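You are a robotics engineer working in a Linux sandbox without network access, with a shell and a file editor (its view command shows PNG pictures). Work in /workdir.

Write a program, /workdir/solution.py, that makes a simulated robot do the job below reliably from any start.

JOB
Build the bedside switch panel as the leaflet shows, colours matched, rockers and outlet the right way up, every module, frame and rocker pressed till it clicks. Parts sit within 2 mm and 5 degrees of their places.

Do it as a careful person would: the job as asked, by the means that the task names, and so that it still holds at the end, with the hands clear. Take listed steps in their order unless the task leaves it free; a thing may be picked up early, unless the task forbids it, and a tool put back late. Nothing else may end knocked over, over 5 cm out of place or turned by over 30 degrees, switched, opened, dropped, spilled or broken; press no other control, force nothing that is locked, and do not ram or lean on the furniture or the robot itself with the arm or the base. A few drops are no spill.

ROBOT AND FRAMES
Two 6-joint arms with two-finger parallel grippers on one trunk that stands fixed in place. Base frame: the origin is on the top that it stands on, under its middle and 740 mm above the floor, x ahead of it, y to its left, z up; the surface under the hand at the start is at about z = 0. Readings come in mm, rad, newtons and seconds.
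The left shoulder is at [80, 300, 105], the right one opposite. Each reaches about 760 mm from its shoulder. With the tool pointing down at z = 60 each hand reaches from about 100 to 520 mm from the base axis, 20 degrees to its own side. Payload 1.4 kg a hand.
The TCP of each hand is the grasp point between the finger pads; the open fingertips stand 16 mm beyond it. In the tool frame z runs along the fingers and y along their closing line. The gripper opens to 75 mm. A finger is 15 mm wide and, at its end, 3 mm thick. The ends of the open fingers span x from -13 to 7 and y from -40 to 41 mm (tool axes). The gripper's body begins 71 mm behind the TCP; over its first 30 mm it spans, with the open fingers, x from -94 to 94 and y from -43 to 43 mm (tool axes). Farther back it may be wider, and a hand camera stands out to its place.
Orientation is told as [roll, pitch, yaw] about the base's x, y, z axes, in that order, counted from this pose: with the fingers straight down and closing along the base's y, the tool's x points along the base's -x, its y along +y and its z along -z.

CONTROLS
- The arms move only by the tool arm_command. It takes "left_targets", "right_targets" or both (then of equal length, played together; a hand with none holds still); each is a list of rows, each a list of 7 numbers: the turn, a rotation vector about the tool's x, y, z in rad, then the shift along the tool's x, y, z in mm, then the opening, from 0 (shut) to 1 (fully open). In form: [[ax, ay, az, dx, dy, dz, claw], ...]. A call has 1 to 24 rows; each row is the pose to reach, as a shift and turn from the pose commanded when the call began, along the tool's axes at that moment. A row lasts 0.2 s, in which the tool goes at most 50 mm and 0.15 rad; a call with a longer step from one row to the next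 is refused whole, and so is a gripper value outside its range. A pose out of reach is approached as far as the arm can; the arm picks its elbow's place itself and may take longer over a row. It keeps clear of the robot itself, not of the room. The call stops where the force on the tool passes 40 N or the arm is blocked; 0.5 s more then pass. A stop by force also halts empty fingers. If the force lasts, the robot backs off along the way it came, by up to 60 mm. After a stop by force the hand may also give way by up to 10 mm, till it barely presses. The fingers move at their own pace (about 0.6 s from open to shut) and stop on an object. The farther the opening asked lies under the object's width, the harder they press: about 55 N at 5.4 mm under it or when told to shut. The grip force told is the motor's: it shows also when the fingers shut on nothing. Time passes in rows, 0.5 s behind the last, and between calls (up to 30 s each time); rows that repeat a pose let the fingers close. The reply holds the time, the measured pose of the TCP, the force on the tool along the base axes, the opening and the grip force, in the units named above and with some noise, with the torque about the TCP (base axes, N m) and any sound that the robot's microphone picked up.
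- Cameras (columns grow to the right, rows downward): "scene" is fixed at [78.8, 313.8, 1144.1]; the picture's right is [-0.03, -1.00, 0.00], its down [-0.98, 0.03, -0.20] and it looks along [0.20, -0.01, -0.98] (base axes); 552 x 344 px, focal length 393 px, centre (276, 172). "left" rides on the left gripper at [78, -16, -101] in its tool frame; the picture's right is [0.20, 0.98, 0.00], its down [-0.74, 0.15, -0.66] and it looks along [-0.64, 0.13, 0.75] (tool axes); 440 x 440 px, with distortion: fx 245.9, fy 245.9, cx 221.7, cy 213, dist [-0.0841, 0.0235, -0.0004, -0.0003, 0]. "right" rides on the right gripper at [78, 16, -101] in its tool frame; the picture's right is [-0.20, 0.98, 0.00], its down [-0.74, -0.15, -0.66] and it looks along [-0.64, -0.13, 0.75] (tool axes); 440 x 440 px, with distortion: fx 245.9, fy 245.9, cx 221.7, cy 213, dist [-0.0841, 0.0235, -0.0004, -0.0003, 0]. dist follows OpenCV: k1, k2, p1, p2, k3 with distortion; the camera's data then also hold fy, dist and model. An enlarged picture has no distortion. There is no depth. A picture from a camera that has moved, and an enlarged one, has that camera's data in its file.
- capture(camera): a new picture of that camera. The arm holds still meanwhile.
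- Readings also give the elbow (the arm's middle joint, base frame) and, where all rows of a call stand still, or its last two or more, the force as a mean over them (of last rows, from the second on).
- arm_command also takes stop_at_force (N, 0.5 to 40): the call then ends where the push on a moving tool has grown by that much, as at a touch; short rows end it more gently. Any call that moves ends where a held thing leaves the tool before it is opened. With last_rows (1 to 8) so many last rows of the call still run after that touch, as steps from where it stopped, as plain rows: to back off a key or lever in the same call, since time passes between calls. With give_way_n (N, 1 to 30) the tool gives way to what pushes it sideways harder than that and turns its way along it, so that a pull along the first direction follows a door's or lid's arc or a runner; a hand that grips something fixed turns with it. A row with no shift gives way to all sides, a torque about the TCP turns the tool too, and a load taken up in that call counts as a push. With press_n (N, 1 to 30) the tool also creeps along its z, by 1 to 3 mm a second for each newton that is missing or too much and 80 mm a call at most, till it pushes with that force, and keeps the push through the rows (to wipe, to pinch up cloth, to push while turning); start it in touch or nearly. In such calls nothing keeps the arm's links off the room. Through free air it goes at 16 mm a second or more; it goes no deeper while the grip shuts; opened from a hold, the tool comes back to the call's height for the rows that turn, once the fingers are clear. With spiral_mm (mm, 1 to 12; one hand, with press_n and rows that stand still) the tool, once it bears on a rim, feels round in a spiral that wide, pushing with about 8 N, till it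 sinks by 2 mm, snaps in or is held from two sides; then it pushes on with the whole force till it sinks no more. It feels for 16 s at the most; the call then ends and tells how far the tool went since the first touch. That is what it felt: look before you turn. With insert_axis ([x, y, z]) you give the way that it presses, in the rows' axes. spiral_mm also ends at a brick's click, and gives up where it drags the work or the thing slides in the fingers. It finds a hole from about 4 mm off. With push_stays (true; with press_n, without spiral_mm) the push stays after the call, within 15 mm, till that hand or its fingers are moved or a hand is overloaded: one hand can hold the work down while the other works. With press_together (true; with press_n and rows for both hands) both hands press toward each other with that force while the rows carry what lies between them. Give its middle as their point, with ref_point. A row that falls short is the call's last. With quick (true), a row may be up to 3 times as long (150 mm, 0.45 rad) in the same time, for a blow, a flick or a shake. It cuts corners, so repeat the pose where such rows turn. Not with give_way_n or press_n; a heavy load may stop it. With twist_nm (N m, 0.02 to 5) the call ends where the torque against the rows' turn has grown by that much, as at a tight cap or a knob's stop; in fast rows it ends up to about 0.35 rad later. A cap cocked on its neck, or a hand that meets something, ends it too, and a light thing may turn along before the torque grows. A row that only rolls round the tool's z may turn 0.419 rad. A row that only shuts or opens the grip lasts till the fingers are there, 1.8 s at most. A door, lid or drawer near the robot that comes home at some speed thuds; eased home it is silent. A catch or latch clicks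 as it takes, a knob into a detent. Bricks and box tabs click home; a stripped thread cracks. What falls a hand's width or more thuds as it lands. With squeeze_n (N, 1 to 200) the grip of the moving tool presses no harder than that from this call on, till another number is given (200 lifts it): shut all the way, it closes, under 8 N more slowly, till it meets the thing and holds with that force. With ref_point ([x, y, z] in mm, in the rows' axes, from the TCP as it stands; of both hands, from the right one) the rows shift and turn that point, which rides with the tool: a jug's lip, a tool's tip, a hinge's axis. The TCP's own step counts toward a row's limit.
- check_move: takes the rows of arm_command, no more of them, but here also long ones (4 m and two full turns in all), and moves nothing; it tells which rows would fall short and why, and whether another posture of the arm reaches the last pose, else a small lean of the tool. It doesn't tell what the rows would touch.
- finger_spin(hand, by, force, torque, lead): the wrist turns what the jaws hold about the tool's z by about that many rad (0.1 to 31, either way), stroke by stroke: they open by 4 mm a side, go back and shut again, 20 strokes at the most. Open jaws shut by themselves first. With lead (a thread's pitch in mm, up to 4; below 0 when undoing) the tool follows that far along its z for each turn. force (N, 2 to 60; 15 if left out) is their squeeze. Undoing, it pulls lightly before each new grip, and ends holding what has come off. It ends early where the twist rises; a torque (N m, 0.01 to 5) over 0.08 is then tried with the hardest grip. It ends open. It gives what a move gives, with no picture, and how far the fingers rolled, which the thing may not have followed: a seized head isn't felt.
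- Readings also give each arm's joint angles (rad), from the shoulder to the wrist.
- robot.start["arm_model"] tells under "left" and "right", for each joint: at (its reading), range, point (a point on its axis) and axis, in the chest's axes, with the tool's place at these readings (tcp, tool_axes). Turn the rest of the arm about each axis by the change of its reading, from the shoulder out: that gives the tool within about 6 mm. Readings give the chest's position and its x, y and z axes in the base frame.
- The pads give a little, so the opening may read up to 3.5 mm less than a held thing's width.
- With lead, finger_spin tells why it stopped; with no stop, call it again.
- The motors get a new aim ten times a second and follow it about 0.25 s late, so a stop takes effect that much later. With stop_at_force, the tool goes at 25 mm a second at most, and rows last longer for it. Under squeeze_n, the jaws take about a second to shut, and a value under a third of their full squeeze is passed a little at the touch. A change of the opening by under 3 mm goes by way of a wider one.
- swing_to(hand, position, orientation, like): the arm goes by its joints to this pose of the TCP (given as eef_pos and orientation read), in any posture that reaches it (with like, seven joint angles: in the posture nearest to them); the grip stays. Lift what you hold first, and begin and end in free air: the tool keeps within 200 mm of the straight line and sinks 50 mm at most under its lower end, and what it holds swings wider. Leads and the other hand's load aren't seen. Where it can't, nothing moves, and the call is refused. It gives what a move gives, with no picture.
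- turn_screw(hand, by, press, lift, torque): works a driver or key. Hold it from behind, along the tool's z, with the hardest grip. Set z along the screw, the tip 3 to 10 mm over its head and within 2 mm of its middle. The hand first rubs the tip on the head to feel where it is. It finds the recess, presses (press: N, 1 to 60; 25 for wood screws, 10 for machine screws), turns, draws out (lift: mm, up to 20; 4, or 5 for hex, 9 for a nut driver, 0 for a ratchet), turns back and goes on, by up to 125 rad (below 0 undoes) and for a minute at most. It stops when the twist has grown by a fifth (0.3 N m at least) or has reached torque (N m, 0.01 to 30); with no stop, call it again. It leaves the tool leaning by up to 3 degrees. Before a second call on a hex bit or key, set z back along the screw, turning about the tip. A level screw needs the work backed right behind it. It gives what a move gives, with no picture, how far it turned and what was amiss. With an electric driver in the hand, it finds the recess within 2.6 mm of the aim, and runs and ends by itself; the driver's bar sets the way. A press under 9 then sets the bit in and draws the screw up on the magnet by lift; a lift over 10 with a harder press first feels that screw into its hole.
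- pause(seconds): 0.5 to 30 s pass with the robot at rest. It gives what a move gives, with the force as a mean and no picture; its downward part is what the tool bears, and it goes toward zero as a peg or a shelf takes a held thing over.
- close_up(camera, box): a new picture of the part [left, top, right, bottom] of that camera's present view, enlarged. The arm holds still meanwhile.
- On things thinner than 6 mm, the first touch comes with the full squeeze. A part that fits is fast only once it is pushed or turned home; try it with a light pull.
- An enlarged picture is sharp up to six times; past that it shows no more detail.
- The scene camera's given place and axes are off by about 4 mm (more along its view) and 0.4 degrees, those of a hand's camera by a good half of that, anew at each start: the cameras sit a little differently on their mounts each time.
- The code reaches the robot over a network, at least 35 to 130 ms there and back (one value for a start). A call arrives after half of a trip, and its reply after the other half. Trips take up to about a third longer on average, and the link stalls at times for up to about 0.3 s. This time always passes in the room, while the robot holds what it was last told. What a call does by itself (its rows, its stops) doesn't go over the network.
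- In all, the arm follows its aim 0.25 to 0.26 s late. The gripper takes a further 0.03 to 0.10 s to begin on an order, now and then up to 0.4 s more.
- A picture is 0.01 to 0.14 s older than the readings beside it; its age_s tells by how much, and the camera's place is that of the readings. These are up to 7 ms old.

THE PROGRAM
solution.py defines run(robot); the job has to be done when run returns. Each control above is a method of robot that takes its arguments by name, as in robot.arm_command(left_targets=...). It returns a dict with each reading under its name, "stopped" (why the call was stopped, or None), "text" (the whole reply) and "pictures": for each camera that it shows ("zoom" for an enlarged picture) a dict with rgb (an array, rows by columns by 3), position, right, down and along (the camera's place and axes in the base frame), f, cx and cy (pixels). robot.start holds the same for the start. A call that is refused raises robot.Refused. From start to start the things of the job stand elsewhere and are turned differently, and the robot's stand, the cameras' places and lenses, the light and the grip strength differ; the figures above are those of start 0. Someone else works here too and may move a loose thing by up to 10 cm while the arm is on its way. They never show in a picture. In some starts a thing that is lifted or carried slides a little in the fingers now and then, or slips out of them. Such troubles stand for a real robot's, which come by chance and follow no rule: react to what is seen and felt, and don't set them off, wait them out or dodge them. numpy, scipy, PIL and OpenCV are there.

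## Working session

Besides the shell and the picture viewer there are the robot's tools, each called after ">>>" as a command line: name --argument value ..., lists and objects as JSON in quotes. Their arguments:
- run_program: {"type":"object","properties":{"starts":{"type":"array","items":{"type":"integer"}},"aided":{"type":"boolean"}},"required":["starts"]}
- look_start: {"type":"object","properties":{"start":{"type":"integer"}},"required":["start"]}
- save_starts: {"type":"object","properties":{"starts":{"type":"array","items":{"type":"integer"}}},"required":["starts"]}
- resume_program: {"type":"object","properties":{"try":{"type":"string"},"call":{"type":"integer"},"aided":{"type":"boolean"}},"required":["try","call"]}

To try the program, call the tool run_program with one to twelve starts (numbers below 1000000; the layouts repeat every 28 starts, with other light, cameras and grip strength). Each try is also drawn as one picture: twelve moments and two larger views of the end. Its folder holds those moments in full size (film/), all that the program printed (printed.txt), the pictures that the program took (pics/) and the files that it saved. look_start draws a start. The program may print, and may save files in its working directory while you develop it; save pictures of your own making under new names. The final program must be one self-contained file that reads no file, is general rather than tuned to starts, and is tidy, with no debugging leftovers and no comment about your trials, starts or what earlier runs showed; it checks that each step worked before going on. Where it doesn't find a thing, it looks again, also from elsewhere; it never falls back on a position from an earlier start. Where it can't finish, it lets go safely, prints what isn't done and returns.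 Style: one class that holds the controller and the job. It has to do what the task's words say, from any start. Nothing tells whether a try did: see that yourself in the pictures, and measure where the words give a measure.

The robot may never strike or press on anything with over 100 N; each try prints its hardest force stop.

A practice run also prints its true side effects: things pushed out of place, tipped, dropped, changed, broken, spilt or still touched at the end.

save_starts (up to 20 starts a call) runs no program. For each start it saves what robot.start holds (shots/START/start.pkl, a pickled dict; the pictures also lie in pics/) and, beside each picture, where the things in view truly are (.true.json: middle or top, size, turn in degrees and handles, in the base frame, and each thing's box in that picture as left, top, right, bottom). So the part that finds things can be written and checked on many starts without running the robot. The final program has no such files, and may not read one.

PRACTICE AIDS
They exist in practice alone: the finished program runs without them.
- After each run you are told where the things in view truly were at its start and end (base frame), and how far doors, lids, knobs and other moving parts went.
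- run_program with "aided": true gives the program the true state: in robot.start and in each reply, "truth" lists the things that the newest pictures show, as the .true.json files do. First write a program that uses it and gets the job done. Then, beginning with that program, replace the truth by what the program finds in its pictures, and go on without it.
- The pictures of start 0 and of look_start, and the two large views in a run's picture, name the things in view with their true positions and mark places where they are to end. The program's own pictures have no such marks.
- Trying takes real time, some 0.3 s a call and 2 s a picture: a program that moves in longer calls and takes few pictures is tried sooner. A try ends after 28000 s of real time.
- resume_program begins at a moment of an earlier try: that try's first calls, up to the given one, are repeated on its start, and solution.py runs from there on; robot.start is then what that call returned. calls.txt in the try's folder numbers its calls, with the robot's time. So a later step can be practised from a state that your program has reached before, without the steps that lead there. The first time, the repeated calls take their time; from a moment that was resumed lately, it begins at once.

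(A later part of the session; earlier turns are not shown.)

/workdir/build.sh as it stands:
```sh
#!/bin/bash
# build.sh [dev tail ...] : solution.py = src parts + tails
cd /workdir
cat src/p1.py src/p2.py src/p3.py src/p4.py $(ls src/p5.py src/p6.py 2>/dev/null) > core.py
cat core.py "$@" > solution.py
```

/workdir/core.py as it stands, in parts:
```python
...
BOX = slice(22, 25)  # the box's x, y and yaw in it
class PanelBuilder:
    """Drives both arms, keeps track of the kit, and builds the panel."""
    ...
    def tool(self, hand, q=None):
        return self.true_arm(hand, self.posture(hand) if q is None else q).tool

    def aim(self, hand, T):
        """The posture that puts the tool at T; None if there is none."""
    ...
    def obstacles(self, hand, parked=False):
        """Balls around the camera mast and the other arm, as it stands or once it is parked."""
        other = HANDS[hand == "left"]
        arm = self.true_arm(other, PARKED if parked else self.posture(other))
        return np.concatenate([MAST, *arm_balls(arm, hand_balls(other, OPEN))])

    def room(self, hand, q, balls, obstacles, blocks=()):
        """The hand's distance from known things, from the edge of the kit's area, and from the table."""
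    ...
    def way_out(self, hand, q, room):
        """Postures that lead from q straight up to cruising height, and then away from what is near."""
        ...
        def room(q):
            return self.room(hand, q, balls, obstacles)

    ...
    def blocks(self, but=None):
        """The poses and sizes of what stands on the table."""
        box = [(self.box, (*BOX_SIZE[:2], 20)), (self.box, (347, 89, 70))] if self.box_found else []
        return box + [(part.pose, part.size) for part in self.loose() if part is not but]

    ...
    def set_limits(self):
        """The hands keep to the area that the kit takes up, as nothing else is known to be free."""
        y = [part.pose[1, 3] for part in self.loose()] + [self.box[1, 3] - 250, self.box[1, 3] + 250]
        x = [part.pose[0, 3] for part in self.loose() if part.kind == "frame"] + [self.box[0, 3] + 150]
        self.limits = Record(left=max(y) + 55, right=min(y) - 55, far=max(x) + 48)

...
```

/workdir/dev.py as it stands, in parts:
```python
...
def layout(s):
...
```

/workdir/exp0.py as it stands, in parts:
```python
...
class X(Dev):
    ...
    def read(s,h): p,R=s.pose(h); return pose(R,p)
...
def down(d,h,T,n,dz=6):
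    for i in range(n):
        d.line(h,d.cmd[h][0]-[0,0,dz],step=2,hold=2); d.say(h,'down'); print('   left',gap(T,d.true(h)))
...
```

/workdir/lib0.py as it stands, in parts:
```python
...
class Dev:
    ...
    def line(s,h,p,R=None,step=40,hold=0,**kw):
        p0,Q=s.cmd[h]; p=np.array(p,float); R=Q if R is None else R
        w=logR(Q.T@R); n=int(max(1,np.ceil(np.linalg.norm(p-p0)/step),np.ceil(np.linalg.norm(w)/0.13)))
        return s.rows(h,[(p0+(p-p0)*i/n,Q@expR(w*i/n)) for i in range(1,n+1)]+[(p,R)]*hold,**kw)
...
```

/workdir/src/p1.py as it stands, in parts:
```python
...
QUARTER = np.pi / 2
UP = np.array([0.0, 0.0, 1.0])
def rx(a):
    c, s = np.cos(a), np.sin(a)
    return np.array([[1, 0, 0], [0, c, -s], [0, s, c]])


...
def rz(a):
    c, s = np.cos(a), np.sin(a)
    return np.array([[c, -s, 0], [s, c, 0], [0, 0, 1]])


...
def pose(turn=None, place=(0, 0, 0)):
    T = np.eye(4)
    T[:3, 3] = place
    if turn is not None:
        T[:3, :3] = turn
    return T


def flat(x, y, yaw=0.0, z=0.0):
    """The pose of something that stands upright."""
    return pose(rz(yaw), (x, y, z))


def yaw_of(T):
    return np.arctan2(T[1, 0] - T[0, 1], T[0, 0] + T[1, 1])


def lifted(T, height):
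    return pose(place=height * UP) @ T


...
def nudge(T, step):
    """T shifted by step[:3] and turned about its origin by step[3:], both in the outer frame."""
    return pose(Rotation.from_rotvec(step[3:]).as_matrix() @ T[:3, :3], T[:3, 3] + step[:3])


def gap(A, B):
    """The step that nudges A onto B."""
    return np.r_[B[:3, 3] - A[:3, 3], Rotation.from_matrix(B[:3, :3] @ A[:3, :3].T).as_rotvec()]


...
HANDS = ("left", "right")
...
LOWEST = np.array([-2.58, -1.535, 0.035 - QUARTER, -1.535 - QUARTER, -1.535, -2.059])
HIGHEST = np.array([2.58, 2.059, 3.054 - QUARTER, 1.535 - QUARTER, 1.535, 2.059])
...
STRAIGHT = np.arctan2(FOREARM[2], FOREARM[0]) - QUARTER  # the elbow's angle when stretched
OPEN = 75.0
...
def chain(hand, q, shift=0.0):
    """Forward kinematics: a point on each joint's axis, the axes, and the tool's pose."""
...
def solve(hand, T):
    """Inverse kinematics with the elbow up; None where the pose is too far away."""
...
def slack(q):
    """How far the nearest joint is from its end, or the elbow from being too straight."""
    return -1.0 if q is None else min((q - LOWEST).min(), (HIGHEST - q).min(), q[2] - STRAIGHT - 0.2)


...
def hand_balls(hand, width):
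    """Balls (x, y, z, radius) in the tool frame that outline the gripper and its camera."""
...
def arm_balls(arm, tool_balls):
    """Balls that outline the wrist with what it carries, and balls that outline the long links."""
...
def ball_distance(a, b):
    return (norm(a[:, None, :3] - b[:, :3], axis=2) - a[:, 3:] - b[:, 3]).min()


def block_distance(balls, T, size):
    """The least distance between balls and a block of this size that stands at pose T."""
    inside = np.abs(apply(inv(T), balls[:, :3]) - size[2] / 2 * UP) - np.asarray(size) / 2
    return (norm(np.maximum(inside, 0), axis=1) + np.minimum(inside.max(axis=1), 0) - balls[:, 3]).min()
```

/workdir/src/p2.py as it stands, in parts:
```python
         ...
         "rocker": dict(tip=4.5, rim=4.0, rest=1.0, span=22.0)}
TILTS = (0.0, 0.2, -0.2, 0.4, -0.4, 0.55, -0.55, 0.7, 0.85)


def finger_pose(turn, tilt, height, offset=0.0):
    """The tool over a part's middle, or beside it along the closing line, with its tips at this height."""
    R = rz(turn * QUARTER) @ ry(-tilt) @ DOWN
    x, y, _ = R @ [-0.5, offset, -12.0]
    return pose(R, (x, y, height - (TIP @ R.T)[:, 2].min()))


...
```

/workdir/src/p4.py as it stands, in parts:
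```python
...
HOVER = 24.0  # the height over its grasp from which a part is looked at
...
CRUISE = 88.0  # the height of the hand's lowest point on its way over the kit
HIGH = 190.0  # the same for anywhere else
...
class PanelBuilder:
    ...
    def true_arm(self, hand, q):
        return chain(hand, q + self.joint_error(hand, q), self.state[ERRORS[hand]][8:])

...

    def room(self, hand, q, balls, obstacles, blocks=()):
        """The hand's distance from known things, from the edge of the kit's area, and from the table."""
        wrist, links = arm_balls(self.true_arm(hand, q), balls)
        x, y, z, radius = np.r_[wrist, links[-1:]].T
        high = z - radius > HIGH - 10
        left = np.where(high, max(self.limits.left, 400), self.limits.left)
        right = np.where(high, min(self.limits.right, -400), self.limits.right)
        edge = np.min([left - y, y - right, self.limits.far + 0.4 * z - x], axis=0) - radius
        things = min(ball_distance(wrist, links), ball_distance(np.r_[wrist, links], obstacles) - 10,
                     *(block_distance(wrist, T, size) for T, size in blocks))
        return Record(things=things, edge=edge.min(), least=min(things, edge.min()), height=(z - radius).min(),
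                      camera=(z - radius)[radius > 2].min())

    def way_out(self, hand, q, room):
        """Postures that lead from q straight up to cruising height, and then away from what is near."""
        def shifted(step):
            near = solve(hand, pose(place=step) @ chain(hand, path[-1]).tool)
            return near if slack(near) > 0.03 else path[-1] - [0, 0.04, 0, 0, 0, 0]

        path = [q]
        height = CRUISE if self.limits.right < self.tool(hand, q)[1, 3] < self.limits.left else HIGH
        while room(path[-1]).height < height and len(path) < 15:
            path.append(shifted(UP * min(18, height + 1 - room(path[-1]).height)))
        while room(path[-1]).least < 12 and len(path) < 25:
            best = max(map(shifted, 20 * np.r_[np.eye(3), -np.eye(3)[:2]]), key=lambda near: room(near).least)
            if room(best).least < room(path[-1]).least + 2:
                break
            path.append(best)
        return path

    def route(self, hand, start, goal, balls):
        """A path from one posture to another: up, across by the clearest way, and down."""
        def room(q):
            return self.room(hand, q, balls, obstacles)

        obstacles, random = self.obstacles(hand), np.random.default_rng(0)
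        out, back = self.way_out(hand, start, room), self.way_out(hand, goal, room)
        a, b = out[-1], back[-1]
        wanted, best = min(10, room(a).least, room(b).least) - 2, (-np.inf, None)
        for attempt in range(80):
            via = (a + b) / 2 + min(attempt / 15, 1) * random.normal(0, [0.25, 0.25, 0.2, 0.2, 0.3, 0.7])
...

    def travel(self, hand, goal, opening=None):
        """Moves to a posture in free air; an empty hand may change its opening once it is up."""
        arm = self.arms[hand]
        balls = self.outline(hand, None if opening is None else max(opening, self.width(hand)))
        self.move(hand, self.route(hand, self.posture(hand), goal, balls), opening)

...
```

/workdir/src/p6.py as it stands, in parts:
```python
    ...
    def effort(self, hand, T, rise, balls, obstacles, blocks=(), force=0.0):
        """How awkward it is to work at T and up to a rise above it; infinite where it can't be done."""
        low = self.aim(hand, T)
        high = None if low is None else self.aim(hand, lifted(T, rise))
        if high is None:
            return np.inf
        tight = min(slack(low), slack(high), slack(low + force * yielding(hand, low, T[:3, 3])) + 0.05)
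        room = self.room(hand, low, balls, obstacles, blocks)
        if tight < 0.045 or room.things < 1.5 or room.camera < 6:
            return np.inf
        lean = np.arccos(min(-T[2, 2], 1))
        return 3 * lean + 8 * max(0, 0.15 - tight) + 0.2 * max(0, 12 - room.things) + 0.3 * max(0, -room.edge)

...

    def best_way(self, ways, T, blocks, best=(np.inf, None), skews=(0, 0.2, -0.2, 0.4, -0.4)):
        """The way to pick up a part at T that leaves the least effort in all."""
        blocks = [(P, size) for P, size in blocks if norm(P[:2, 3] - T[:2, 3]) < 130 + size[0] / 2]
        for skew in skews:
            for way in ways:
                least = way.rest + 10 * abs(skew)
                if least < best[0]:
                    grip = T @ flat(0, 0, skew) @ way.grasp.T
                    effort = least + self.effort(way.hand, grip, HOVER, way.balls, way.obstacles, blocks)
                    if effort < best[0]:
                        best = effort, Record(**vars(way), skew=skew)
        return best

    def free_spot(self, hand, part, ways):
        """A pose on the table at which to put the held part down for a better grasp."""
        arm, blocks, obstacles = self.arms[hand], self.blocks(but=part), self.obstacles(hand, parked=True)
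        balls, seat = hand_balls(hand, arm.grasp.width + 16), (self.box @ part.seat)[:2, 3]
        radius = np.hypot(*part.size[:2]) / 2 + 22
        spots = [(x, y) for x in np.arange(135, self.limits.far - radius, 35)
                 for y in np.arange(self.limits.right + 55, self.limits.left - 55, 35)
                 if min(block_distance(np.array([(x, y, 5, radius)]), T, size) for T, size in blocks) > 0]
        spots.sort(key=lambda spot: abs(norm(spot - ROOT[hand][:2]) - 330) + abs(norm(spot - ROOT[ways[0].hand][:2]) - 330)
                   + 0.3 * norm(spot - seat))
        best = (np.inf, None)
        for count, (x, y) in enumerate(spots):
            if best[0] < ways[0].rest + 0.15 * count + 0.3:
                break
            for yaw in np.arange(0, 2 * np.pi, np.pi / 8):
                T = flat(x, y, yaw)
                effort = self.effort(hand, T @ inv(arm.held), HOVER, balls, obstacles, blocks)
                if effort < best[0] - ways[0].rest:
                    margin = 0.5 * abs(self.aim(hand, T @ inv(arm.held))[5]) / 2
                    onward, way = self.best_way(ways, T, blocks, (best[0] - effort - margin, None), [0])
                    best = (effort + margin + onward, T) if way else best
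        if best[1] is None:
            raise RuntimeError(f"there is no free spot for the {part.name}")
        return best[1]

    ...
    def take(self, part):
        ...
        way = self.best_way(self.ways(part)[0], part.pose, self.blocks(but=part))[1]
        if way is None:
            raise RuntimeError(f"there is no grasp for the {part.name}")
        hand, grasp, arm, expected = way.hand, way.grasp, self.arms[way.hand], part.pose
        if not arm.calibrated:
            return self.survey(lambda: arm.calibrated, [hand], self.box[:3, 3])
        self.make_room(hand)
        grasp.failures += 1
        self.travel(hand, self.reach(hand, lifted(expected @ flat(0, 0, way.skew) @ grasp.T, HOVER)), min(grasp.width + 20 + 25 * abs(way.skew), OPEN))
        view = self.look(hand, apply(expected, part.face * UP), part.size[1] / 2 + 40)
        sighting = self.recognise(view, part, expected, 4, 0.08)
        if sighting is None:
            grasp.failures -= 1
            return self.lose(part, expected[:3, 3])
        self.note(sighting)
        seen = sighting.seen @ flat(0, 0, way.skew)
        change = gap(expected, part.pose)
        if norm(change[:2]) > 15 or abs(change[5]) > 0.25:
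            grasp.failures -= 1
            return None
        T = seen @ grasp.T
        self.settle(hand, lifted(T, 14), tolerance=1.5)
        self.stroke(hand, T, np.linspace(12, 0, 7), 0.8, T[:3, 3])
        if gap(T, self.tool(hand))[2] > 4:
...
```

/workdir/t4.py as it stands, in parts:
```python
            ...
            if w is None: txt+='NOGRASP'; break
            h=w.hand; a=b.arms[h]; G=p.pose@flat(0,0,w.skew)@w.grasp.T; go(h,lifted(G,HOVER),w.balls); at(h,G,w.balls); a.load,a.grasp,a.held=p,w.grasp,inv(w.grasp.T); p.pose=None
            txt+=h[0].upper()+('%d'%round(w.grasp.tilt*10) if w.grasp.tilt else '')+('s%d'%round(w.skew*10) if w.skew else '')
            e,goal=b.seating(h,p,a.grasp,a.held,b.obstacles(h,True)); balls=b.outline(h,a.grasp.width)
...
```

View /workdir/v/o.png

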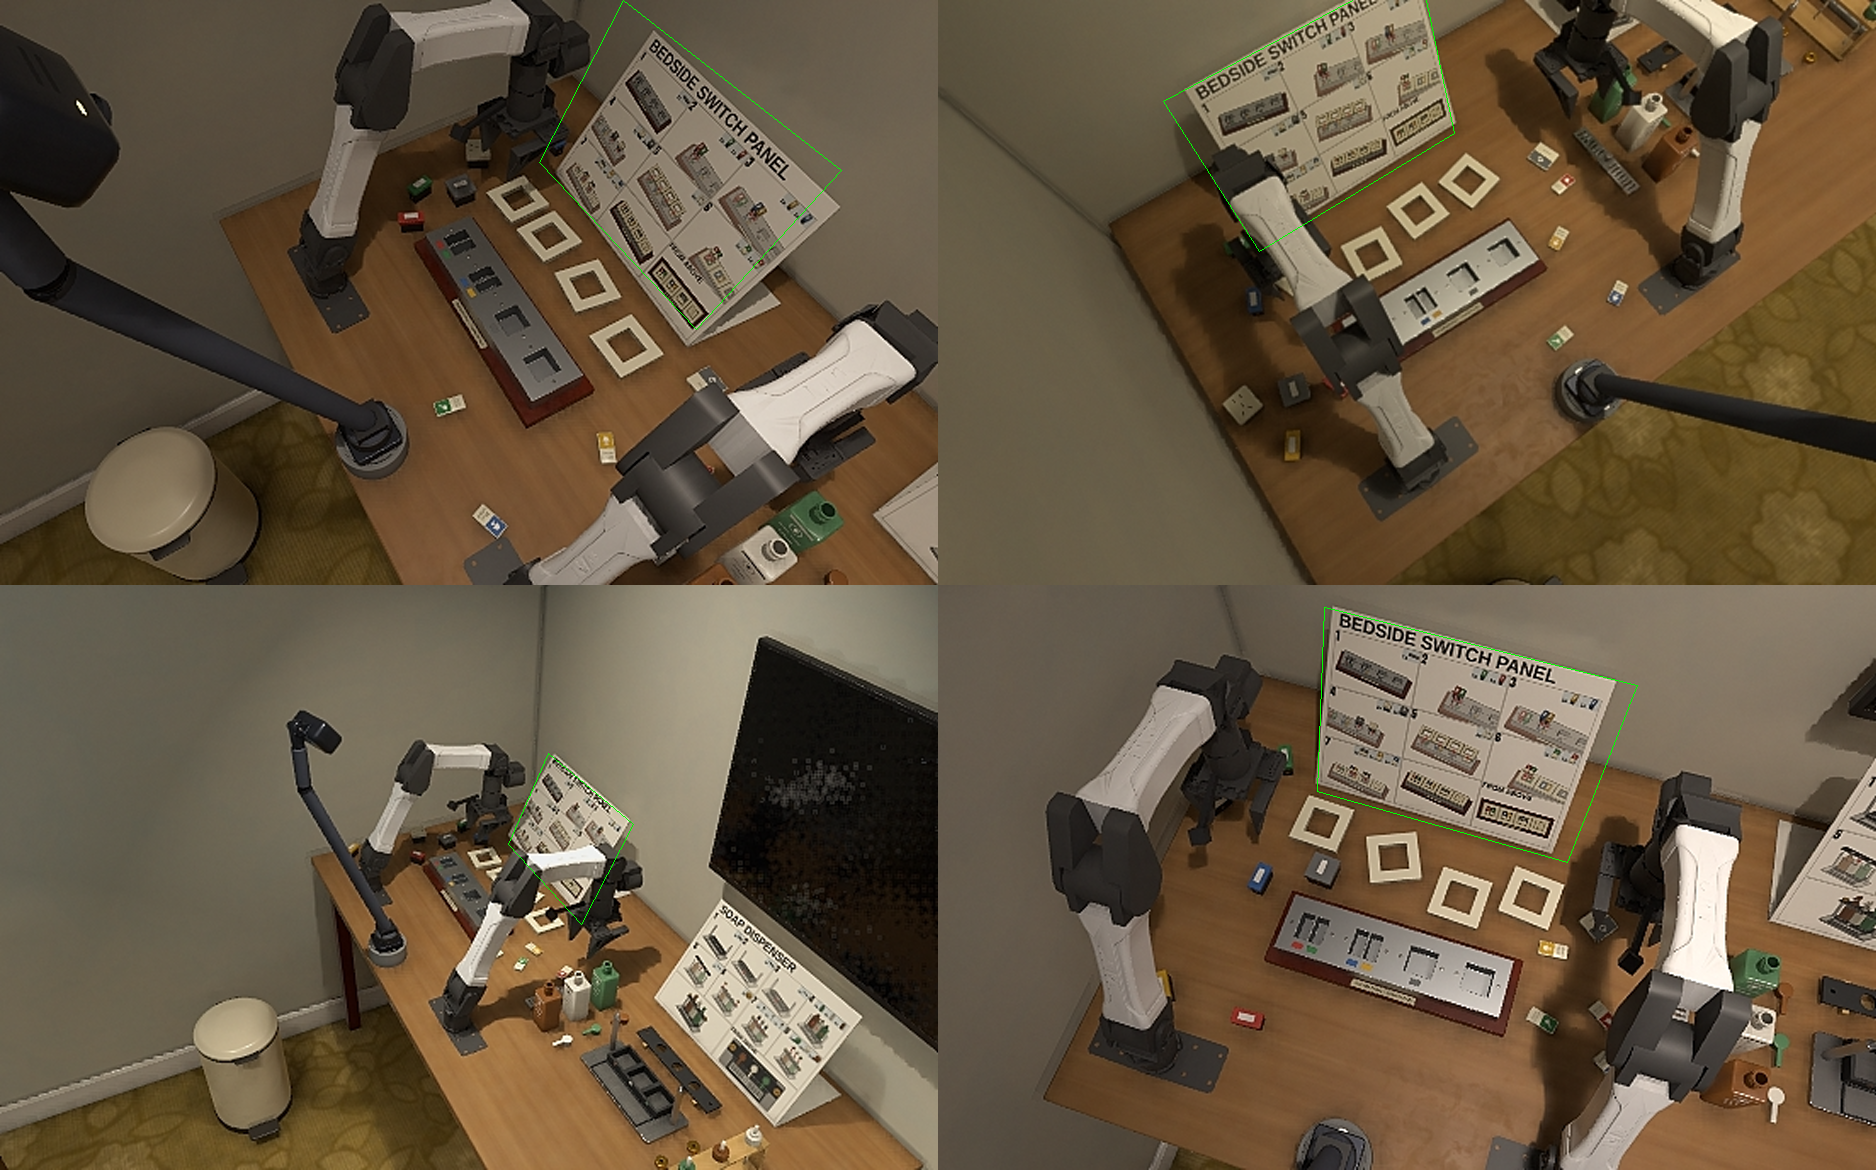

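```bash
cd /workdir && export OMP_NUM_THREADS=1; cat > a.py <<'EOF'
import core
from dev import *
R=PanelBuilder.route
def route(self,hand,start,goal,balls):
    try: return R(self,hand,start,goal,balls)
    except RuntimeError:
        ob=self.obstacles(hand); room=lambda q:self.room(hand,q,balls,ob)
        for q0 in (start,goal):
            print('--')
            for q in self.way_out(hand,q0,room): r=room(q); print(q,self.tool(hand,q)[:3,3].round(),'th %.0f edge %.0f h %.0f'%(r.things,r.edge,r.height))
        raise
PanelBuilder.route=route
sys.argv=['',13,22]
exec(open('t4.py').read())
EOF
python3 a.py
```

```text
--
[ 2.44 -0.37  0.88 -0.52 -0.37  1.27] [ 62. 474.  66.] th 45 edge 1 h 24
[ 2.44 -0.39  0.82 -0.43 -0.37  1.27] [ 62. 473.  84.] th 47 edge 1 h 42
[ 2.44 -0.4   0.76 -0.36 -0.37  1.27] [ 63. 473. 102.] th 52 edge 2 h 60
[ 2.44 -0.41  0.69 -0.28 -0.37  1.27] [ 63. 473. 120.] th 58 edge 2 h 78
[ 2.44 -0.41  0.64 -0.24 -0.37  1.27] [ 64. 472. 131.] th 62 edge 2 h 89
[ 2.54 -0.45  0.67 -0.18 -0.37  1.17] [ 65. 455. 131.] th 52 edge 21 h 90
--
[-1.62  0.63 -0.25 -0.31  0.38 -1.17] [165. -58.  66.] th 17 edge 130 h 24
[-1.62  0.62 -0.31 -0.25  0.38 -1.17] [165. -58.  84.] th 15 edge 130 h 42
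[-1.62  0.62 -0.38 -0.18  0.38 -1.17] [165. -58. 102.] th 16 edge 180 h 60
[-1.62  0.62 -0.45 -0.1   0.38 -1.17] [165. -58. 120.] th 15 edge 180 h 78
[-1.62  0.58 -0.45 -0.1   0.38 -1.17] [165. -56. 134.] th 13 edge 183 h 91
13 100 grm:L-2 blm:Ls2 yem:L-4 ERR there is no clear way for the left arm oum:L-4 rer:R>L grr:L4 yer:R4 grr:R7>L | clear [24.  5. 59.] 17s
--
[ 0.8   0.02  0.72 -0.19 -0.13  0.13] [149. 332.  65.] th 4 edge -68 h 24
[ 0.8  -0.02  0.67 -0.11 -0.13  0.13] [148. 331.  83.] th -1 edge -67 h 42
[ 0.8  -0.06  0.67 -0.11 -0.13  0.13] [148. 331.  86.] th -1 edge -64 h 43
[ 0.8  -0.1   0.67 -0.11 -0.13  0.13] [148. 331.  88.] th -2 edge -61 h 45
[ 0.8  -0.14  0.67 -0.11 -0.13  0.13] [148. 331.  91.] th -2 edge -58 h 46
[ 0.8  -0.18  0.67 -0.11 -0.13  0.13] [148. 331.  93.] th -2 edge -55 h 48
[ 0.8  -0.22  0.67 -0.11 -0.13  0.13] [147. 330.  95.] th -2 edge -51 h 49
[ 0.8  -0.26  0.67 -0.11 -0.13  0.13] [147. 330.  98.] th -2 edge -48 h 51
[ 0.8  -0.3   0.67 -0.11 -0.13  0.13] [147. 330. 100.] th -3 edge -44 h 52
[ 0.8  -0.34  0.67 -0.11 -0.13  0.13] [147. 329. 103.] th -3 edge -39 h 54
[ 0.8  -0.38  0.67 -0.11 -0.13  0.13] [146. 329. 105.] th -3 edge -35 h 56
[ 0.8  -0.42  0.67 -0.11 -0.13  0.13] [146. 329. 107.] th -3 edge -30 h 58
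[ 0.8  -0.46  0.67 -0.11 -0.13  0.13] [145. 328. 110.] th -3 edge -25 h 60
[ 0.8  -0.5   0.67 -0.11 -0.13  0.13] [145. 327. 112.] th -3 edge -20 h 61
[ 0.8  -0.54  0.67 -0.11 -0.13  0.13] [144. 327. 114.] th -3 edge -15 h 63
[ 0.69 -0.6   0.7  -0.09 -0.14  0.25] [144. 308. 114.] th -6 edge 10 h 63
[ 0.59 -0.54  0.67 -0.14 -0.14  0.35] [164. 309. 114.] th 12 edge 13 h 63
--
[ 0.24  0.54  0.01 -0.2  -0.46  0.82] [383. 263.  65.] th 161 edge 15 h 24
[ 0.24  0.52 -0.04 -0.14 -0.46  0.82] [382. 263.  83.] th 157 edge 15 h 42
[ 0.24  0.5  -0.09 -0.07 -0.46  0.82] [381. 263. 101.] th 153 edge 15 h 60
[ 0.24  0.46 -0.09 -0.07 -0.46  0.82] [381. 263. 112.] th 153 edge 16 h 70
[ 0.24  0.42 -0.09 -0.07 -0.46  0.82] [380. 262. 123.] th 153 edge 18 h 80
[ 0.24  0.38 -0.09 -0.07 -0.46  0.82] [378. 262. 134.] th 153 edge 19 h 90
22 0 grm:L7>L yem:L-6s4 ERR there is no clear way for the left arm oum:L2>R rer:R4 grr:R-2>L blr:R-4>L yer:R>L | clear [-49.  10.  74.] 19s
```

```bash
cd /workdir && export OMP_NUM_THREADS=1; cat > a.py <<'EOF'
from dev import *
s=22; L=layout(s); b=PanelBuilder(Record(start=pickle.load(open(f'shots/{s}/start.pkl','rb'))))
b.state[BOX]=*L['box'][:2,3],yaw_of(L['box']); b.box_found=True
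for p in b.parts: p.pose=L.get(p.name)
b.set_limits(); p=b.parts[3]
for o in b.parts[:3]: o.pose=None
res=[]
for h in HANDS:
  ob=b.obstacles(h,True)
  for turn in range(4):
    w=p.size[1-turn%2]
    for tilt in (-.7,-.55,-.4,-.2,0,.2,.4,.55,.7,.85):
      for skew in (-.4,-.2,0,.2,.4):
        for roll in (-.25,0,.25):
          G=finger_pose(turn,tilt,26); c=pose(place=(0,0,30)); G=c@pose(rz(turn*QUARTER)@rx(roll)@rz(-turn*QUARTER))@inv(c)@G
          T=p.pose@flat(0,0,skew)@G; lo=b.aim(h,T); hi=b.aim(h,lifted(T,24))
          if lo is None or hi is None: continue
          r=b.room(h,lo,hand_balls(h,w+20),ob,b.blocks(p)); r2=b.room(h,hi,hand_balls(h,w+20),ob,b.blocks(p))
          if r.edge>-10: res.append((round(min(r.things,r2.things)),h,turn,tilt,skew,roll,round(r.edge),round(min(slack(lo),slack(hi)),2),lo.round(2).tolist()))
res.sort(reverse=True)
for r in res[:12]: print(r)
for r in [r for r in res if r[5]==0][:8]: print(r)
EOF
python3 a.py
```

```text
(24, 'left', 1, -0.7, 0, 0.25, 1, np.float64(0.09), [0.38, 0.31, 0.66, -0.22, 0.04, 0.34])
(23, 'left', 1, -0.4, 0.2, 0.25, 5, np.float64(0.17), [0.41, 0.01, 0.78, -0.32, 0.06, 0.47])
(21, 'left', 1, -0.55, 0, 0.25, 15, np.float64(0.13), [0.34, 0.16, 0.72, -0.27, 0.06, 0.36])
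(19, 'left', 1, -0.2, 0.2, 0.25, 19, np.float64(0.21), [0.31, -0.19, 0.86, -0.36, 0.12, 0.54])
(18, 'left', 1, -0.4, 0, 0.25, 22, np.float64(0.18), [0.29, 0.01, 0.78, -0.32, 0.1, 0.39])
(16, 'left', 1, -0.7, -0.2, 0.25, 28, np.float64(0.09), [0.26, 0.31, 0.66, -0.23, 0.09, 0.28])
(14, 'left', 1, -0.2, 0.4, 0.25, 11, np.float64(0.2), [0.41, -0.19, 0.86, -0.35, 0.09, 0.64])
(14, 'left', 0, -0.7, 0.4, -0.25, 76, np.float64(0.1), [-0.13, 0.27, 0.72, -0.24, 0.09, -0.48])
(12, 'left', 0, -0.55, 0.4, -0.25, 70, np.float64(0.14), [-0.08, 0.13, 0.76, -0.28, 0.06, -0.54])
(11, 'left', 1, -0.2, 0, 0.25, 30, np.float64(0.22), [0.21, -0.19, 0.86, -0.37, 0.15, 0.44])
(10, 'left', 1, 0, 0.2, 0.25, 30, np.float64(0.24), [0.19, -0.38, 0.93, -0.39, 0.2, 0.64])
(10, 'left', 1, -0.55, -0.2, 0.25, 32, np.float64(0.14), [0.22, 0.16, 0.72, -0.28, 0.11, 0.29])
(0, 'left', 1, -0.2, 0.2, 0, -7, np.float64(0.26), [0.54, -0.3, 0.9, -0.4, -0.05, 0.27])
(-1, 'left', 1, 0, 0.4, 0, 13, np.float64(0.28), [0.53, -0.56, 0.99, -0.42, -0.0, 0.48])
(-1, 'left', 1, 0, 0.2, 0, 18, np.float64(0.29), [0.47, -0.54, 0.98, -0.43, -0.0, 0.34])
(-2, 'left', 1, -0.7, -0.2, 0, 5, np.float64(0.11), [0.37, 0.28, 0.67, -0.24, -0.03, 0.03])
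(-3, 'left', 0, -0.55, 0, 0, 88, np.float64(0.2), [-0.47, -0.04, 0.9, -0.35, 0.25, -0.43])
(-4, 'left', 0, -0.4, 0.2, 0, 83, np.float64(0.22), [-0.29, -0.16, 0.9, -0.37, 0.18, -0.43])
(-5, 'left', 0, -0.7, 0, 0, 89, np.float64(0.17), [-0.51, 0.13, 0.86, -0.32, 0.28, -0.35])
(-6, 'left', 1, -0.7, -0.4, 0, 39, np.float64(0.11), [0.24, 0.28, 0.67, -0.24, 0.02, -0.02])
```

```bash
cd /workdir && export OMP_NUM_THREADS=1; python3 - <<'EOF'
s=open('src/p4.py').read()
a=s.index("    def room(self"); b=s.index("    def travel(")
s=s[:a]+'''    def room(self, hand, q, balls, obstacles, blocks=()):
        """The hand's distances: from known things, from the sides and the far edge of the kit's area, and
        from the table (height: of all of it; bulk: of all but the fingers)."""
        wrist, links = arm_balls(self.true_arm(hand, q), balls)
        x, y, z, radius = np.r_[wrist, links[-1:]].T
        high = z - radius > HIGH - 10
        left = np.where(high, max(self.limits.left, 400), self.limits.left)
        right = np.where(high, min(self.limits.right, -400), self.limits.right)
        side, far = (np.minimum(left - y, y - right) - radius).min(), (self.limits.far + 0.4 * z - x - radius).min()
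        things = min(ball_distance(wrist, links), ball_distance(np.r_[wrist, links], obstacles) - 10,
                     *(block_distance(wrist, T, size) for T, size in blocks))
        return Record(things=things, side=side, far=far, least=min(things, side, far),
                      height=(z - radius).min(), bulk=(z - radius)[radius > 2].min())

    def way_out(self, hand, q, room):
        """Postures that lead from q straight up to cruising height, and then away from what is near."""
        def shifted(step):
            near = solve(hand, pose(place=step) @ chain(hand, path[-1]).tool)
            if near is None or near[2] < STRAIGHT + 0.2:
                near = path[-1] - [0, 0.04, 0, 0, 0, 0]
            return np.clip(near, LOWEST + 0.03, HIGHEST - 0.03)

        path = [q]
        height = CRUISE if self.limits.right < self.tool(hand, q)[1, 3] < self.limits.left else HIGH
        while room(path[-1]).height < height and len(path) < 15:
            path.append(shifted(UP * min(18, height + 1 - room(path[-1]).height)))
        while room(path[-1]).least < 12 and len(path) < 25:
            best = max(map(shifted, 20 * np.r_[np.eye(3), -np.eye(3)[:2]]), key=lambda near: room(near).least)
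            if room(best).least < room(path[-1]).least + 2:
                break
            path.append(best)
        return path

    def route(self, hand, start, goal, balls):
        """A path from one posture to another: up, across, and down. The crossing is bent till it is clear."""
        def room(q):
            return self.room(hand, q, balls, obstacles)

        def lacks(postures):
            return np.array([max(0, wanted - r.least, CRUISE - 4 - r.height) for r in map(room, postures)])

        def cost(postures, lack):
            return lack.sum() + 20 * (np.diff(postures, axis=0) ** 2).sum()

        obstacles, random = self.obstacles(hand), np.random.default_rng(0)
        out, back = self.way_out(hand, start, room), self.way_out(hand, goal, room)
        wanted = min(10, room(out[-1]).least, room(back[-1]).least) - 2
        path = np.linspace(out[-1], back[-1], int(np.abs(out[-1] - back[-1]).max() / 0.12) + 3)
        lack, along = lacks(path), np.linspace(0, 1, len(path))
        for _ in range(300):
            if lack.max() < 1:
                break
            bump = np.interp(along, (0, along[1:-1][lack[1:-1].argmax()], 1), (0, 1, 0)) ** random.uniform(0.5, 3)
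            change = random.normal(0, [1, 1, 1, 1, 1, 3]) * random.choice([0.03, 0.15]) * (random.random(6) < 0.6)
            trial = np.clip(path + bump[:, None] * change, LOWEST + 0.01, HIGHEST - 0.01)
            trial_lack = lacks(trial)
            if cost(trial, trial_lack) < cost(path, lack):
                path, lack = trial, trial_lack
        if lack.max() > 8:
            raise RuntimeError(f"there is no clear way for the {hand} arm")
        return [*out[1:-1], *path, *back[-2::-1], goal]

'''+s[b:]
open('src/p4.py','w').write(s)
s=open('src/p6.py').read()
s=s.replace("room.things < 1.5 or room.camera < 6:","room.things < 1.5 or room.bulk < 6 or room.side < -20:")
s=s.replace("0.3 * max(0, -room.edge)","0.3 * max(0, -room.side, -room.far)")
a=s.index("    def best_way"); b=s.index("    def free_spot")
s=s[:a]+'''    def best_way(self, ways, T, blocks, best=(np.inf, None), skews=SKEWS):
        """The way to pick up a part at T that leaves the least effort in all. A grasp may be a little skew,
        by a yaw and on a narrow part by a roll: the closing fingers then turn the part into line."""
        blocks = [(P, size) for P, size in blocks if norm(P[:2, 3] - T[:2, 3]) < 190 + size[0] / 2]
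        for yaw, roll in skews:
            for way in ways:
                least = way.rest + 10 * abs(yaw) + 30 * abs(roll)
                if least < best[0] and (not roll or way.grasp.width == 22):
                    skew = nudge(way.grasp.T, [0, 0, 0, 0, roll, 0]) @ inv(way.grasp.T) @ np.eye(4)
                    skew = flat(0, 0, yaw) @ skew
                    effort = least + self.effort(way.hand, T @ skew @ way.grasp.T, HOVER, way.balls, way.obstacles, blocks)
                    if effort < best[0]:
                        best = effort, Record(**vars(way), skew=skew, opening=way.grasp.width + 20 + 25 * abs(yaw))
        return best

'''.replace(" @ np.eye(4)","")+s[b:]
s=s.replace("(best[0] - effort - margin, None), [0])","(best[0] - effort - margin, None), SKEWS[:1])")
s=s.replace("expected @ flat(0, 0, way.skew) @ grasp.T","expected @ way.skew @ grasp.T").replace("sighting.seen @ flat(0, 0, way.skew)","sighting.seen @ way.skew").replace("min(grasp.width + 20 + 25 * abs(way.skew), OPEN)","way.opening")
s=s.replace("                    skew = nudge(way.grasp.T, [0, 0, 0, 0, roll, 0]) @ inv(way.grasp.T)\n                    skew = flat(0, 0, yaw) @ skew\n","                    skew = flat(0, 0, yaw) @ nudge(way.grasp.T, np.array([0, 0, 0, 0, roll, 0])) @ inv(way.grasp.T)\n")
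open('src/p6.py','w').write(s)
s=open('src/p2.py').read()
s=s.replace("TILTS = (0.0, 0.2, -0.2, 0.4, -0.4, 0.55, -0.55, 0.7, 0.85)","TILTS = (0.0, 0.2, -0.2, 0.4, -0.4, 0.55, -0.55, 0.7, 0.85)\nSKEWS = [(yaw, roll) for roll in (0, 0.25, -0.25) for yaw in (0, 0.2, -0.2, 0.4, -0.4)]")
open('src/p2.py','w').write(s)
s=open('t4.py').read()
s=s.replace("G=p.pose@flat(0,0,w.skew)@w.grasp.T","G=p.pose@w.skew@w.grasp.T").replace("('s%d'%round(w.skew*10) if w.skew else '')","('s%d'%round(norm(gap(np.eye(4),w.skew)[3:])*10) if w.skew[0,0]<.999 else '')")
open('t4.py','w').write(s)
EOF
./build.sh tail.py; (python3 t4.py $(seq 0 2 27) > /tmp/o1 &  python3 t4.py $(seq 1 2 27) > /tmp/o2; wait); cat /tmp/o1 /tmp/o2 | sort -n
```

```text
0 300 grm:L7>L oum:L2 rer:L2 blr:L-4>L grr:R-4>L | clear [21. 20. 90.] 15s
1 300 grm:L7>L blm:L6(6) rer:L6 | clear [ 8. 33. 72.] 12s
2 300 grm:L7>L blm:L-2 oum:L6 rer:R-2>L | clear [53. 19. 92.] 14s
3 400 grm:L7>L oum:L6>L rer:L>L grr:L>L blr:R>L grr:L>L | clear [37. 14. 50.] 14s
4 300 grm:L-2>L blm:L4 blr:R>L grr:L7>L | clear [39. 29. 67.] 13s
5 300 grm:L8s2>L yem:L-2s4 rer:L>L blr:L-4 grr:L2 | clear [16. 21. 73.] 15s
6 100 blm:L-4 oum:L>L rer:R-2>L grr:L2 blr:R>L yer:R4 | clear [43. 24. 72.] 12s
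7 300 grm:L8>L blm:L4 yem:L2 grm:L2 oum:Ls2 rer:L-4 blr:R>L grr:L6 | clear [13. 22. 86.] 13s
8 0 grm:Ls2 oum:L2 rer:R4 grr:R>L grr:R6 | clear [22. 39. 91.] 10s
9 300 grm:L-4s2(6) blm:L7>L yem:L2 rer:L-4>L grr:L>L grr:L4 | clear [28. 46. 93.] 12s
10 100 grm:L4 yem:L-2>L rer:R4>L blr:R>L yer:Ls2 | clear [46. 34. 83.] 15s
11 300 blm:L-2 oum:L6>L rer:L-2s2 grr:L-2 | clear [29. 22. 56.] 8s
12 100 grm:L4 yem:L-2s2 oum:L2 rer:R>L blr:R>L yer:R>L grr:R2 | clear [34. 26. 74.] 11s
13 100 grm:L-2 blm:Ls2 yem:L-4>L oum:L-4 rer:R>L grr:L4 yer:R4 grr:R7>L | clear [24.  5. 59.] 11s
14 50 rem:L-4 grm:L-2>L oum:L2 frf:L2 rer:R-2>L yer:R>L grr:R2 | clear [33. 19. 75.] 9s
15 300 grm:L6>L blm:L2 yem:L-2 yer:R-2>L | clear [32. 52. 85.] 10s
16 300 grm:L6>L blm:L2 oum:L6 grr:L2 | clear [32. 25. 31.] 8s
17 0 yem:Ls2 oum:L>R frf:L2 rer:R>L grr:R4 blr:R>L yer:R>L | clear [33. 24. 87.] 10s
18 300 grm:L7>L yem:L4 oum:L-2 rer:R>L grr:L-2 blr:R>L grr:L6s4(26) | clear [52. -3. 67.] 9s
19 0 blm:L7>L yem:L4 grm:L2 oum:L>R rer:R-4>L blr:R>L yer:R>L grr:R6(10) | clear [23. 36. 95.] 10s
20 100 grm:L-2 blm:L6(30) oum:L2 rer:R>L blr:L-2 yer:R2s2 grr:R6 | clear [ 89. -29.  50.] 7s
21 300 grm:L6>L blm:L2 rer:L-4 blr:L-4 grr:L2 | clear [20. 25. 79.] 8s
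22 0 grm:L7>L yem:L-6s3>L oum:L2>R rer:R4 grr:R-2>L blr:R-4>L yer:R>L | clear [ 6. 10. 74.] 16s
23 300 grm:L7>L blm:L2 yem:L2 oum:L-4>L rer:L-2 blr:L-4 grr:L7>L | clear [50. 33. 84.] 14s
24 300 grm:L7s2>L yem:L2 oum:L6 rer:R-2>L grr:L-2 yer:Ls2 grr:L2 | clear [ 25.   6. 100.] 13s
25 300 grm:L7>L blm:L4 yem:L2 oum:L4 rer:L-2s4 blr:L2 grr:L-4 | clear [ 26.  23. 111.] 12s
26 100 grm:L6s2(17) yem:L>L oum:Ls4 rer:R>L grr:Ls4 yer:L2 grr:R-2>R | clear [ 20. -20.  90.] 14s
27 0 grm:L6>L yem:L-2>L grm:L2 oum:L>R rer:R>L grr:R2>L blr:R2 yer:R2 | clear [57.  6. 70.] 14s
```

>>> run_program --starts '[28,55,30]' --aided true

```text
start 28: the program ran to its end; ended at 1201 s after 416 calls; force stops 0; side effects: none; picture: runs/020_start28/film.png
truly, at the start (base frame, mm): switch box middle [250.0, 321.0, 26.0], turned -84.0 degrees; red switch module middle [127.0, 571.0, 18.0], turned 118.0 degrees; do-not-disturb rocker middle [218.0, 23.0, 5.0], turned 79.0 degrees; green switch module middle [395.0, 684.0, 18.0], turned -112.0 degrees; make-up-room rocker middle [232.0, 67.0, 5.0], turned -98.0 degrees; blue switch module middle [393.0, 522.0, 18.0], turned -175.0 degrees; bed lamp rocker middle [284.0, -18.0, 5.0], turned -47.0 degrees; yellow switch module middle [189.0, 586.0, 18.0], turned 16.0 degrees; desk lamp rocker middle [347.0, 57.0, 5.0], turned -114.0 degrees; grey switch module middle [330.0, 564.0, 18.0], turned -94.0 degrees; master rocker middle [434.0, -19.0, 5.0], turned 40.0 degrees; outlet module middle [283.0, 646.0, 18.0], turned 104.0 degrees; cover frame middle [474.0, 519.0, 6.0], turned 102.0 degrees; cover frame middle [415.0, 385.0, 6.0], turned -95.0 degrees; cover frame middle [416.0, 254.0, 6.0], turned -97.0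 degrees; cover frame middle [446.0, 133.0, 6.0], turned -93.0 degrees
truly, at the end (base frame, mm): switch box middle [250.0, 321.0, 26.0], turned -84.0 degrees; red switch module middle [234.0, 460.0, 46.0], turned 96.0 degrees; do-not-disturb rocker middle [234.0, 460.0, 65.0], turned -85.0 degrees; green switch module middle [237.0, 438.0, 46.0], turned -84.0 degrees; make-up-room rocker middle [232.0, 67.0, 5.0], turned -98.0 degrees; blue switch module middle [244.0, 375.0, 46.0], turned 96.0 degrees; bed lamp rocker middle [284.0, -18.0, 5.0], turned -47.0 degrees; yellow switch module middle [246.0, 352.0, 46.0], turned -84.0 degrees; desk lamp rocker middle [347.0, 57.0, 5.0], turned -114.0 degrees; grey switch module middle [255.0, 278.0, 46.0], turned 96.0 degrees; master rocker middle [434.0, -19.0, 5.0], turned 40.0 degrees; outlet module middle [265.0, 193.0, 46.0], turned -84.0 degrees; cover frame middle [236.0, 449.0, 58.0], turned 97.0 degrees; cover frame middle [245.0, 364.0, 58.0], turned -173.0 degrees; cover frame middle [255.0, 278.0, 58.0], turned 96.0 degrees; shampoo bottle middle [252.0, -195.0, 65.0], turned -90.0 degrees
frame 2: the left arm stopped: stopped in row 8 (left hand): the held thing left the tool; the commanded pose is now the measured one
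frame 3: the frame 3 doesn't show in the hand
frame 3: the frame 3 doesn't show in the hand
frame 3: the frame 3 doesn't show in the hand
red rocker: the red rocker doesn't click
red rocker: the red rocker doesn't click
red rocker: the red rocker doesn't click
red rocker: the red rocker doesn't click
red rocker: the red rocker doesn't click
red rocker: the red rocker doesn't click
red rocker: the red rocker doesn't click
red rocker: the red rocker doesn't click
red rocker: the red rocker doesn't click
red rocker: the red rocker doesn't click
red rocker: the red rocker doesn't click
red rocker: the red rocker doesn't click
red rocker: the red rocker doesn't click
red rocker: the red rocker doesn't click
Not done: red rocker, green rocker, blue rocker, yellow rocker, grey rocker

start 55: the program ran to its end; ended at 923 s after 341 calls; force stops 0; side effects: none; picture: runs/020_start55/film.png
truly, at the start (base frame, mm): switch box middle [306.0, -7.0, 26.0], turned -88.0 degrees; red switch module middle [222.0, 266.0, 18.0], turned -107.0 degrees; do-not-disturb rocker middle [341.0, -352.0, 5.0], turned 96.0 degrees; green switch module middle [518.0, 337.0, 18.0], turned -68.0 degrees; make-up-room rocker middle [182.0, -310.0, 5.0], turned -98.0 degrees; blue switch module middle [446.0, 266.0, 18.0], turned 137.0 degrees; bed lamp rocker middle [174.0, -236.0, 5.0], turned 120.0 degrees; yellow switch module middle [220.0, 335.0, 18.0], turned -145.0 degrees; desk lamp rocker middle [312.0, -250.0, 5.0], turned -127.0 degrees; grey switch module middle [365.0, 244.0, 18.0], turned 101.0 degrees; master rocker middle [434.0, -263.0, 5.0], turned 11.0 degrees; outlet module middle [400.0, 344.0, 18.0], turned 169.0 degrees; cover frame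 middle [483.0, 170.0, 6.0], turned 176.0 degrees; cover frame middle [437.0, 68.0, 6.0], turned -90.0 degrees; cover frame middle [479.0, -44.0, 6.0], turned -162.0 degrees; cover frame middle [437.0, -162.0, 6.0], turned -90.0 degrees
truly, at the end (base frame, mm): switch box middle [306.0, -7.0, 26.0], turned -88.0 degrees; red switch module middle [301.0, 133.0, 46.0], turned 92.0 degrees; do-not-disturb rocker middle [301.0, 133.0, 65.0], turned -89.0 degrees; green switch module middle [302.0, 111.0, 46.0], turned 92.0 degrees; make-up-room rocker middle [182.0, -310.0, 5.0], turned -98.0 degrees; blue switch module middle [304.0, 47.0, 46.0], turned 92.0 degrees; bed lamp rocker middle [174.0, -236.0, 5.0], turned 120.0 degrees; yellow switch module middle [305.0, 25.0, 46.0], turned -88.0 degrees; desk lamp rocker middle [312.0, -250.0, 5.0], turned -127.0 degrees; grey switch module middle [308.0, -50.0, 46.0], turned 92.0 degrees; master rocker middle [434.0, -263.0, 5.0], turned 11.0 degrees; outlet module middle [311.0, -136.0, 46.0], turned -88.0 degrees; cover frame middle [301.0, 122.0, 58.0], turned 2.0 degrees; cover frame middle [304.0, 36.0, 58.0], turned -178.0 degrees; cover frame middle [308.0, -50.0, 58.0], turned -178.0 degrees; cover frame middle [311.0, -136.0, 58.0], turned 2.0 degrees
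green rocker: the right arm stopped: right hand out of reach, approached as far as the arm can
green rocker: it found no way there; nothing moved
green rocker: it found no way there; nothing moved
green rocker: it found no way there; nothing moved
green rocker: it found no way there; nothing moved
green rocker: it found no way there; nothing moved
green rocker: it found no way there; nothing moved
green rocker: it found no way there; nothing moved
green rocker: it found no way there; nothing moved
green rocker: it found no way there; nothing moved
green rocker: it found no way there; nothing moved
green rocker: it found no way there; nothing moved
green rocker: it found no way there; nothing moved
green rocker: it found no way there; nothing moved
green rocker: it found no way there; nothing moved
green rocker: it found no way there; nothing moved
  ^^^^^^^^^^^^^^^^^^^^^^^^^^^^^^^^^^^^^^^^^^^^^^^^^^^^^^^^^^^^^^^^^^^^^^^^^^^^^^^^^^^^^
        orientation=Rotation.from_matrix(T[:3, :3] @ DOWN).as_euler("xyz").tolist())
        ^^^^^^^^^^^^^^^^^^^^^^^^^^^^^^^^^^^^^^^^^^^^^^^^^^^^^^^^^^^^^^^^^^^^^^^^^^^^
  File "solution.py", line 1317, in call
    try: r=getattr(s.r,n)(**k)
           ~~~~~~~~~~~~~~^^^^^
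    return self._answer()
           ~~~~~~~~~~~~^^
Refused: it found no way there; nothing moved

start 30: the program ran to its end; ended at 2144 s after 698 calls; force stops 0; side effects: frame is still touched; picture: runs/020_start30/film.png
truly, at the start (base frame, mm): switch box middle [314.0, 313.0, 26.0], turned -88.0 degrees; red switch module middle [140.0, 528.0, 18.0], turned 107.0 degrees; do-not-disturb rocker middle [276.0, -4.0, 5.0], turned -20.0 degrees; green switch module middle [554.0, 646.0, 18.0], turned -45.0 degrees; make-up-room rocker middle [193.0, 141.0, 5.0], turned -174.0 degrees; blue switch module middle [483.0, 558.0, 18.0], turned 93.0 degrees; bed lamp rocker middle [207.0, 20.0, 5.0], turned 31.0 degrees; yellow switch module middle [233.0, 637.0, 18.0], turned -20.0 degrees; desk lamp rocker middle [316.0, 66.0, 5.0], turned 116.0 degrees; grey switch module middle [323.0, 580.0, 18.0], turned 69.0 degrees; master rocker middle [383.0, 45.0, 5.0], turned -105.0 degrees; outlet module middle [407.0, 653.0, 18.0], turned -2.0 degrees; cover frame middle [478.0, 473.0, 6.0], turned 89.0 degrees; cover frame middle [437.0, 368.0, 6.0], turned -90.0 degrees; cover frame middle [454.0, 257.0, 6.0], turned 71.0 degrees; cover frame middle [444.0, 134.0, 6.0], turned -85.0 degrees
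truly, at the end (base frame, mm): switch box middle [314.0, 313.0, 26.0], turned -88.0 degrees; red switch module middle [310.0, 454.0, 46.0], turned 92.0 degrees; do-not-disturb rocker middle [276.0, -4.0, 5.0], turned -20.0 degrees; green switch module middle [310.0, 431.0, 46.0], turned 92.0 degrees; make-up-room rocker middle [193.0, 141.0, 5.0], turned -174.0 degrees; blue switch module middle [312.0, 368.0, 46.0], turned -88.0 degrees; bed lamp rocker middle [207.0, 20.0, 5.0], turned 31.0 degrees; yellow switch module middle [313.0, 345.0, 47.0], turned 92.0 degrees; desk lamp rocker middle [316.0, 66.0, 5.0], turned 116.0 degrees; grey switch module middle [315.0, 270.0, 46.0], turned -89.0 degrees; master rocker middle [383.0, 45.0, 5.0], turned -105.0 degrees; outlet module middle [318.0, 184.0, 46.0], turned -88.0 degrees; cover frame middle [310.0, 442.0, 58.0], turned 92.0 degrees; cover frame middle [313.0, 356.0, 58.0], turned -178.0 degrees; cover frame middle [315.0, 270.0, 58.0], turned -88.0 degrees; cover frame middle [257.0, 329.0, 232.0], turned -93.0 degrees
grey module: the left arm stopped: stopped in row 8 (left hand): the held thing left the tool; the commanded pose is now the measured one
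frame 4: the frame 4 doesn't go in
frame 4: the frame 4 doesn't show in the hand
frame 4: the frame 4 doesn't go in
frame 4: the frame 4 doesn't show in the hand
frame 4: the frame 4 doesn't go in
frame 4: the frame 4 doesn't go in
frame 4: the frame 4 doesn't go in
frame 4: the frame 4 doesn't go in
frame 4: the frame 4 doesn't go in
frame 4: the frame 4 doesn't go in
frame 4: the frame 4 doesn't go in
frame 4: the frame 4 doesn't go in
frame 4: the frame 4 doesn't go in
frame 4: the frame 4 doesn't go in
frame 4: the frame 4 doesn't go in
Not done: frame 4, red rocker, green rocker, blue rocker, yellow rocker, grey rocker
```

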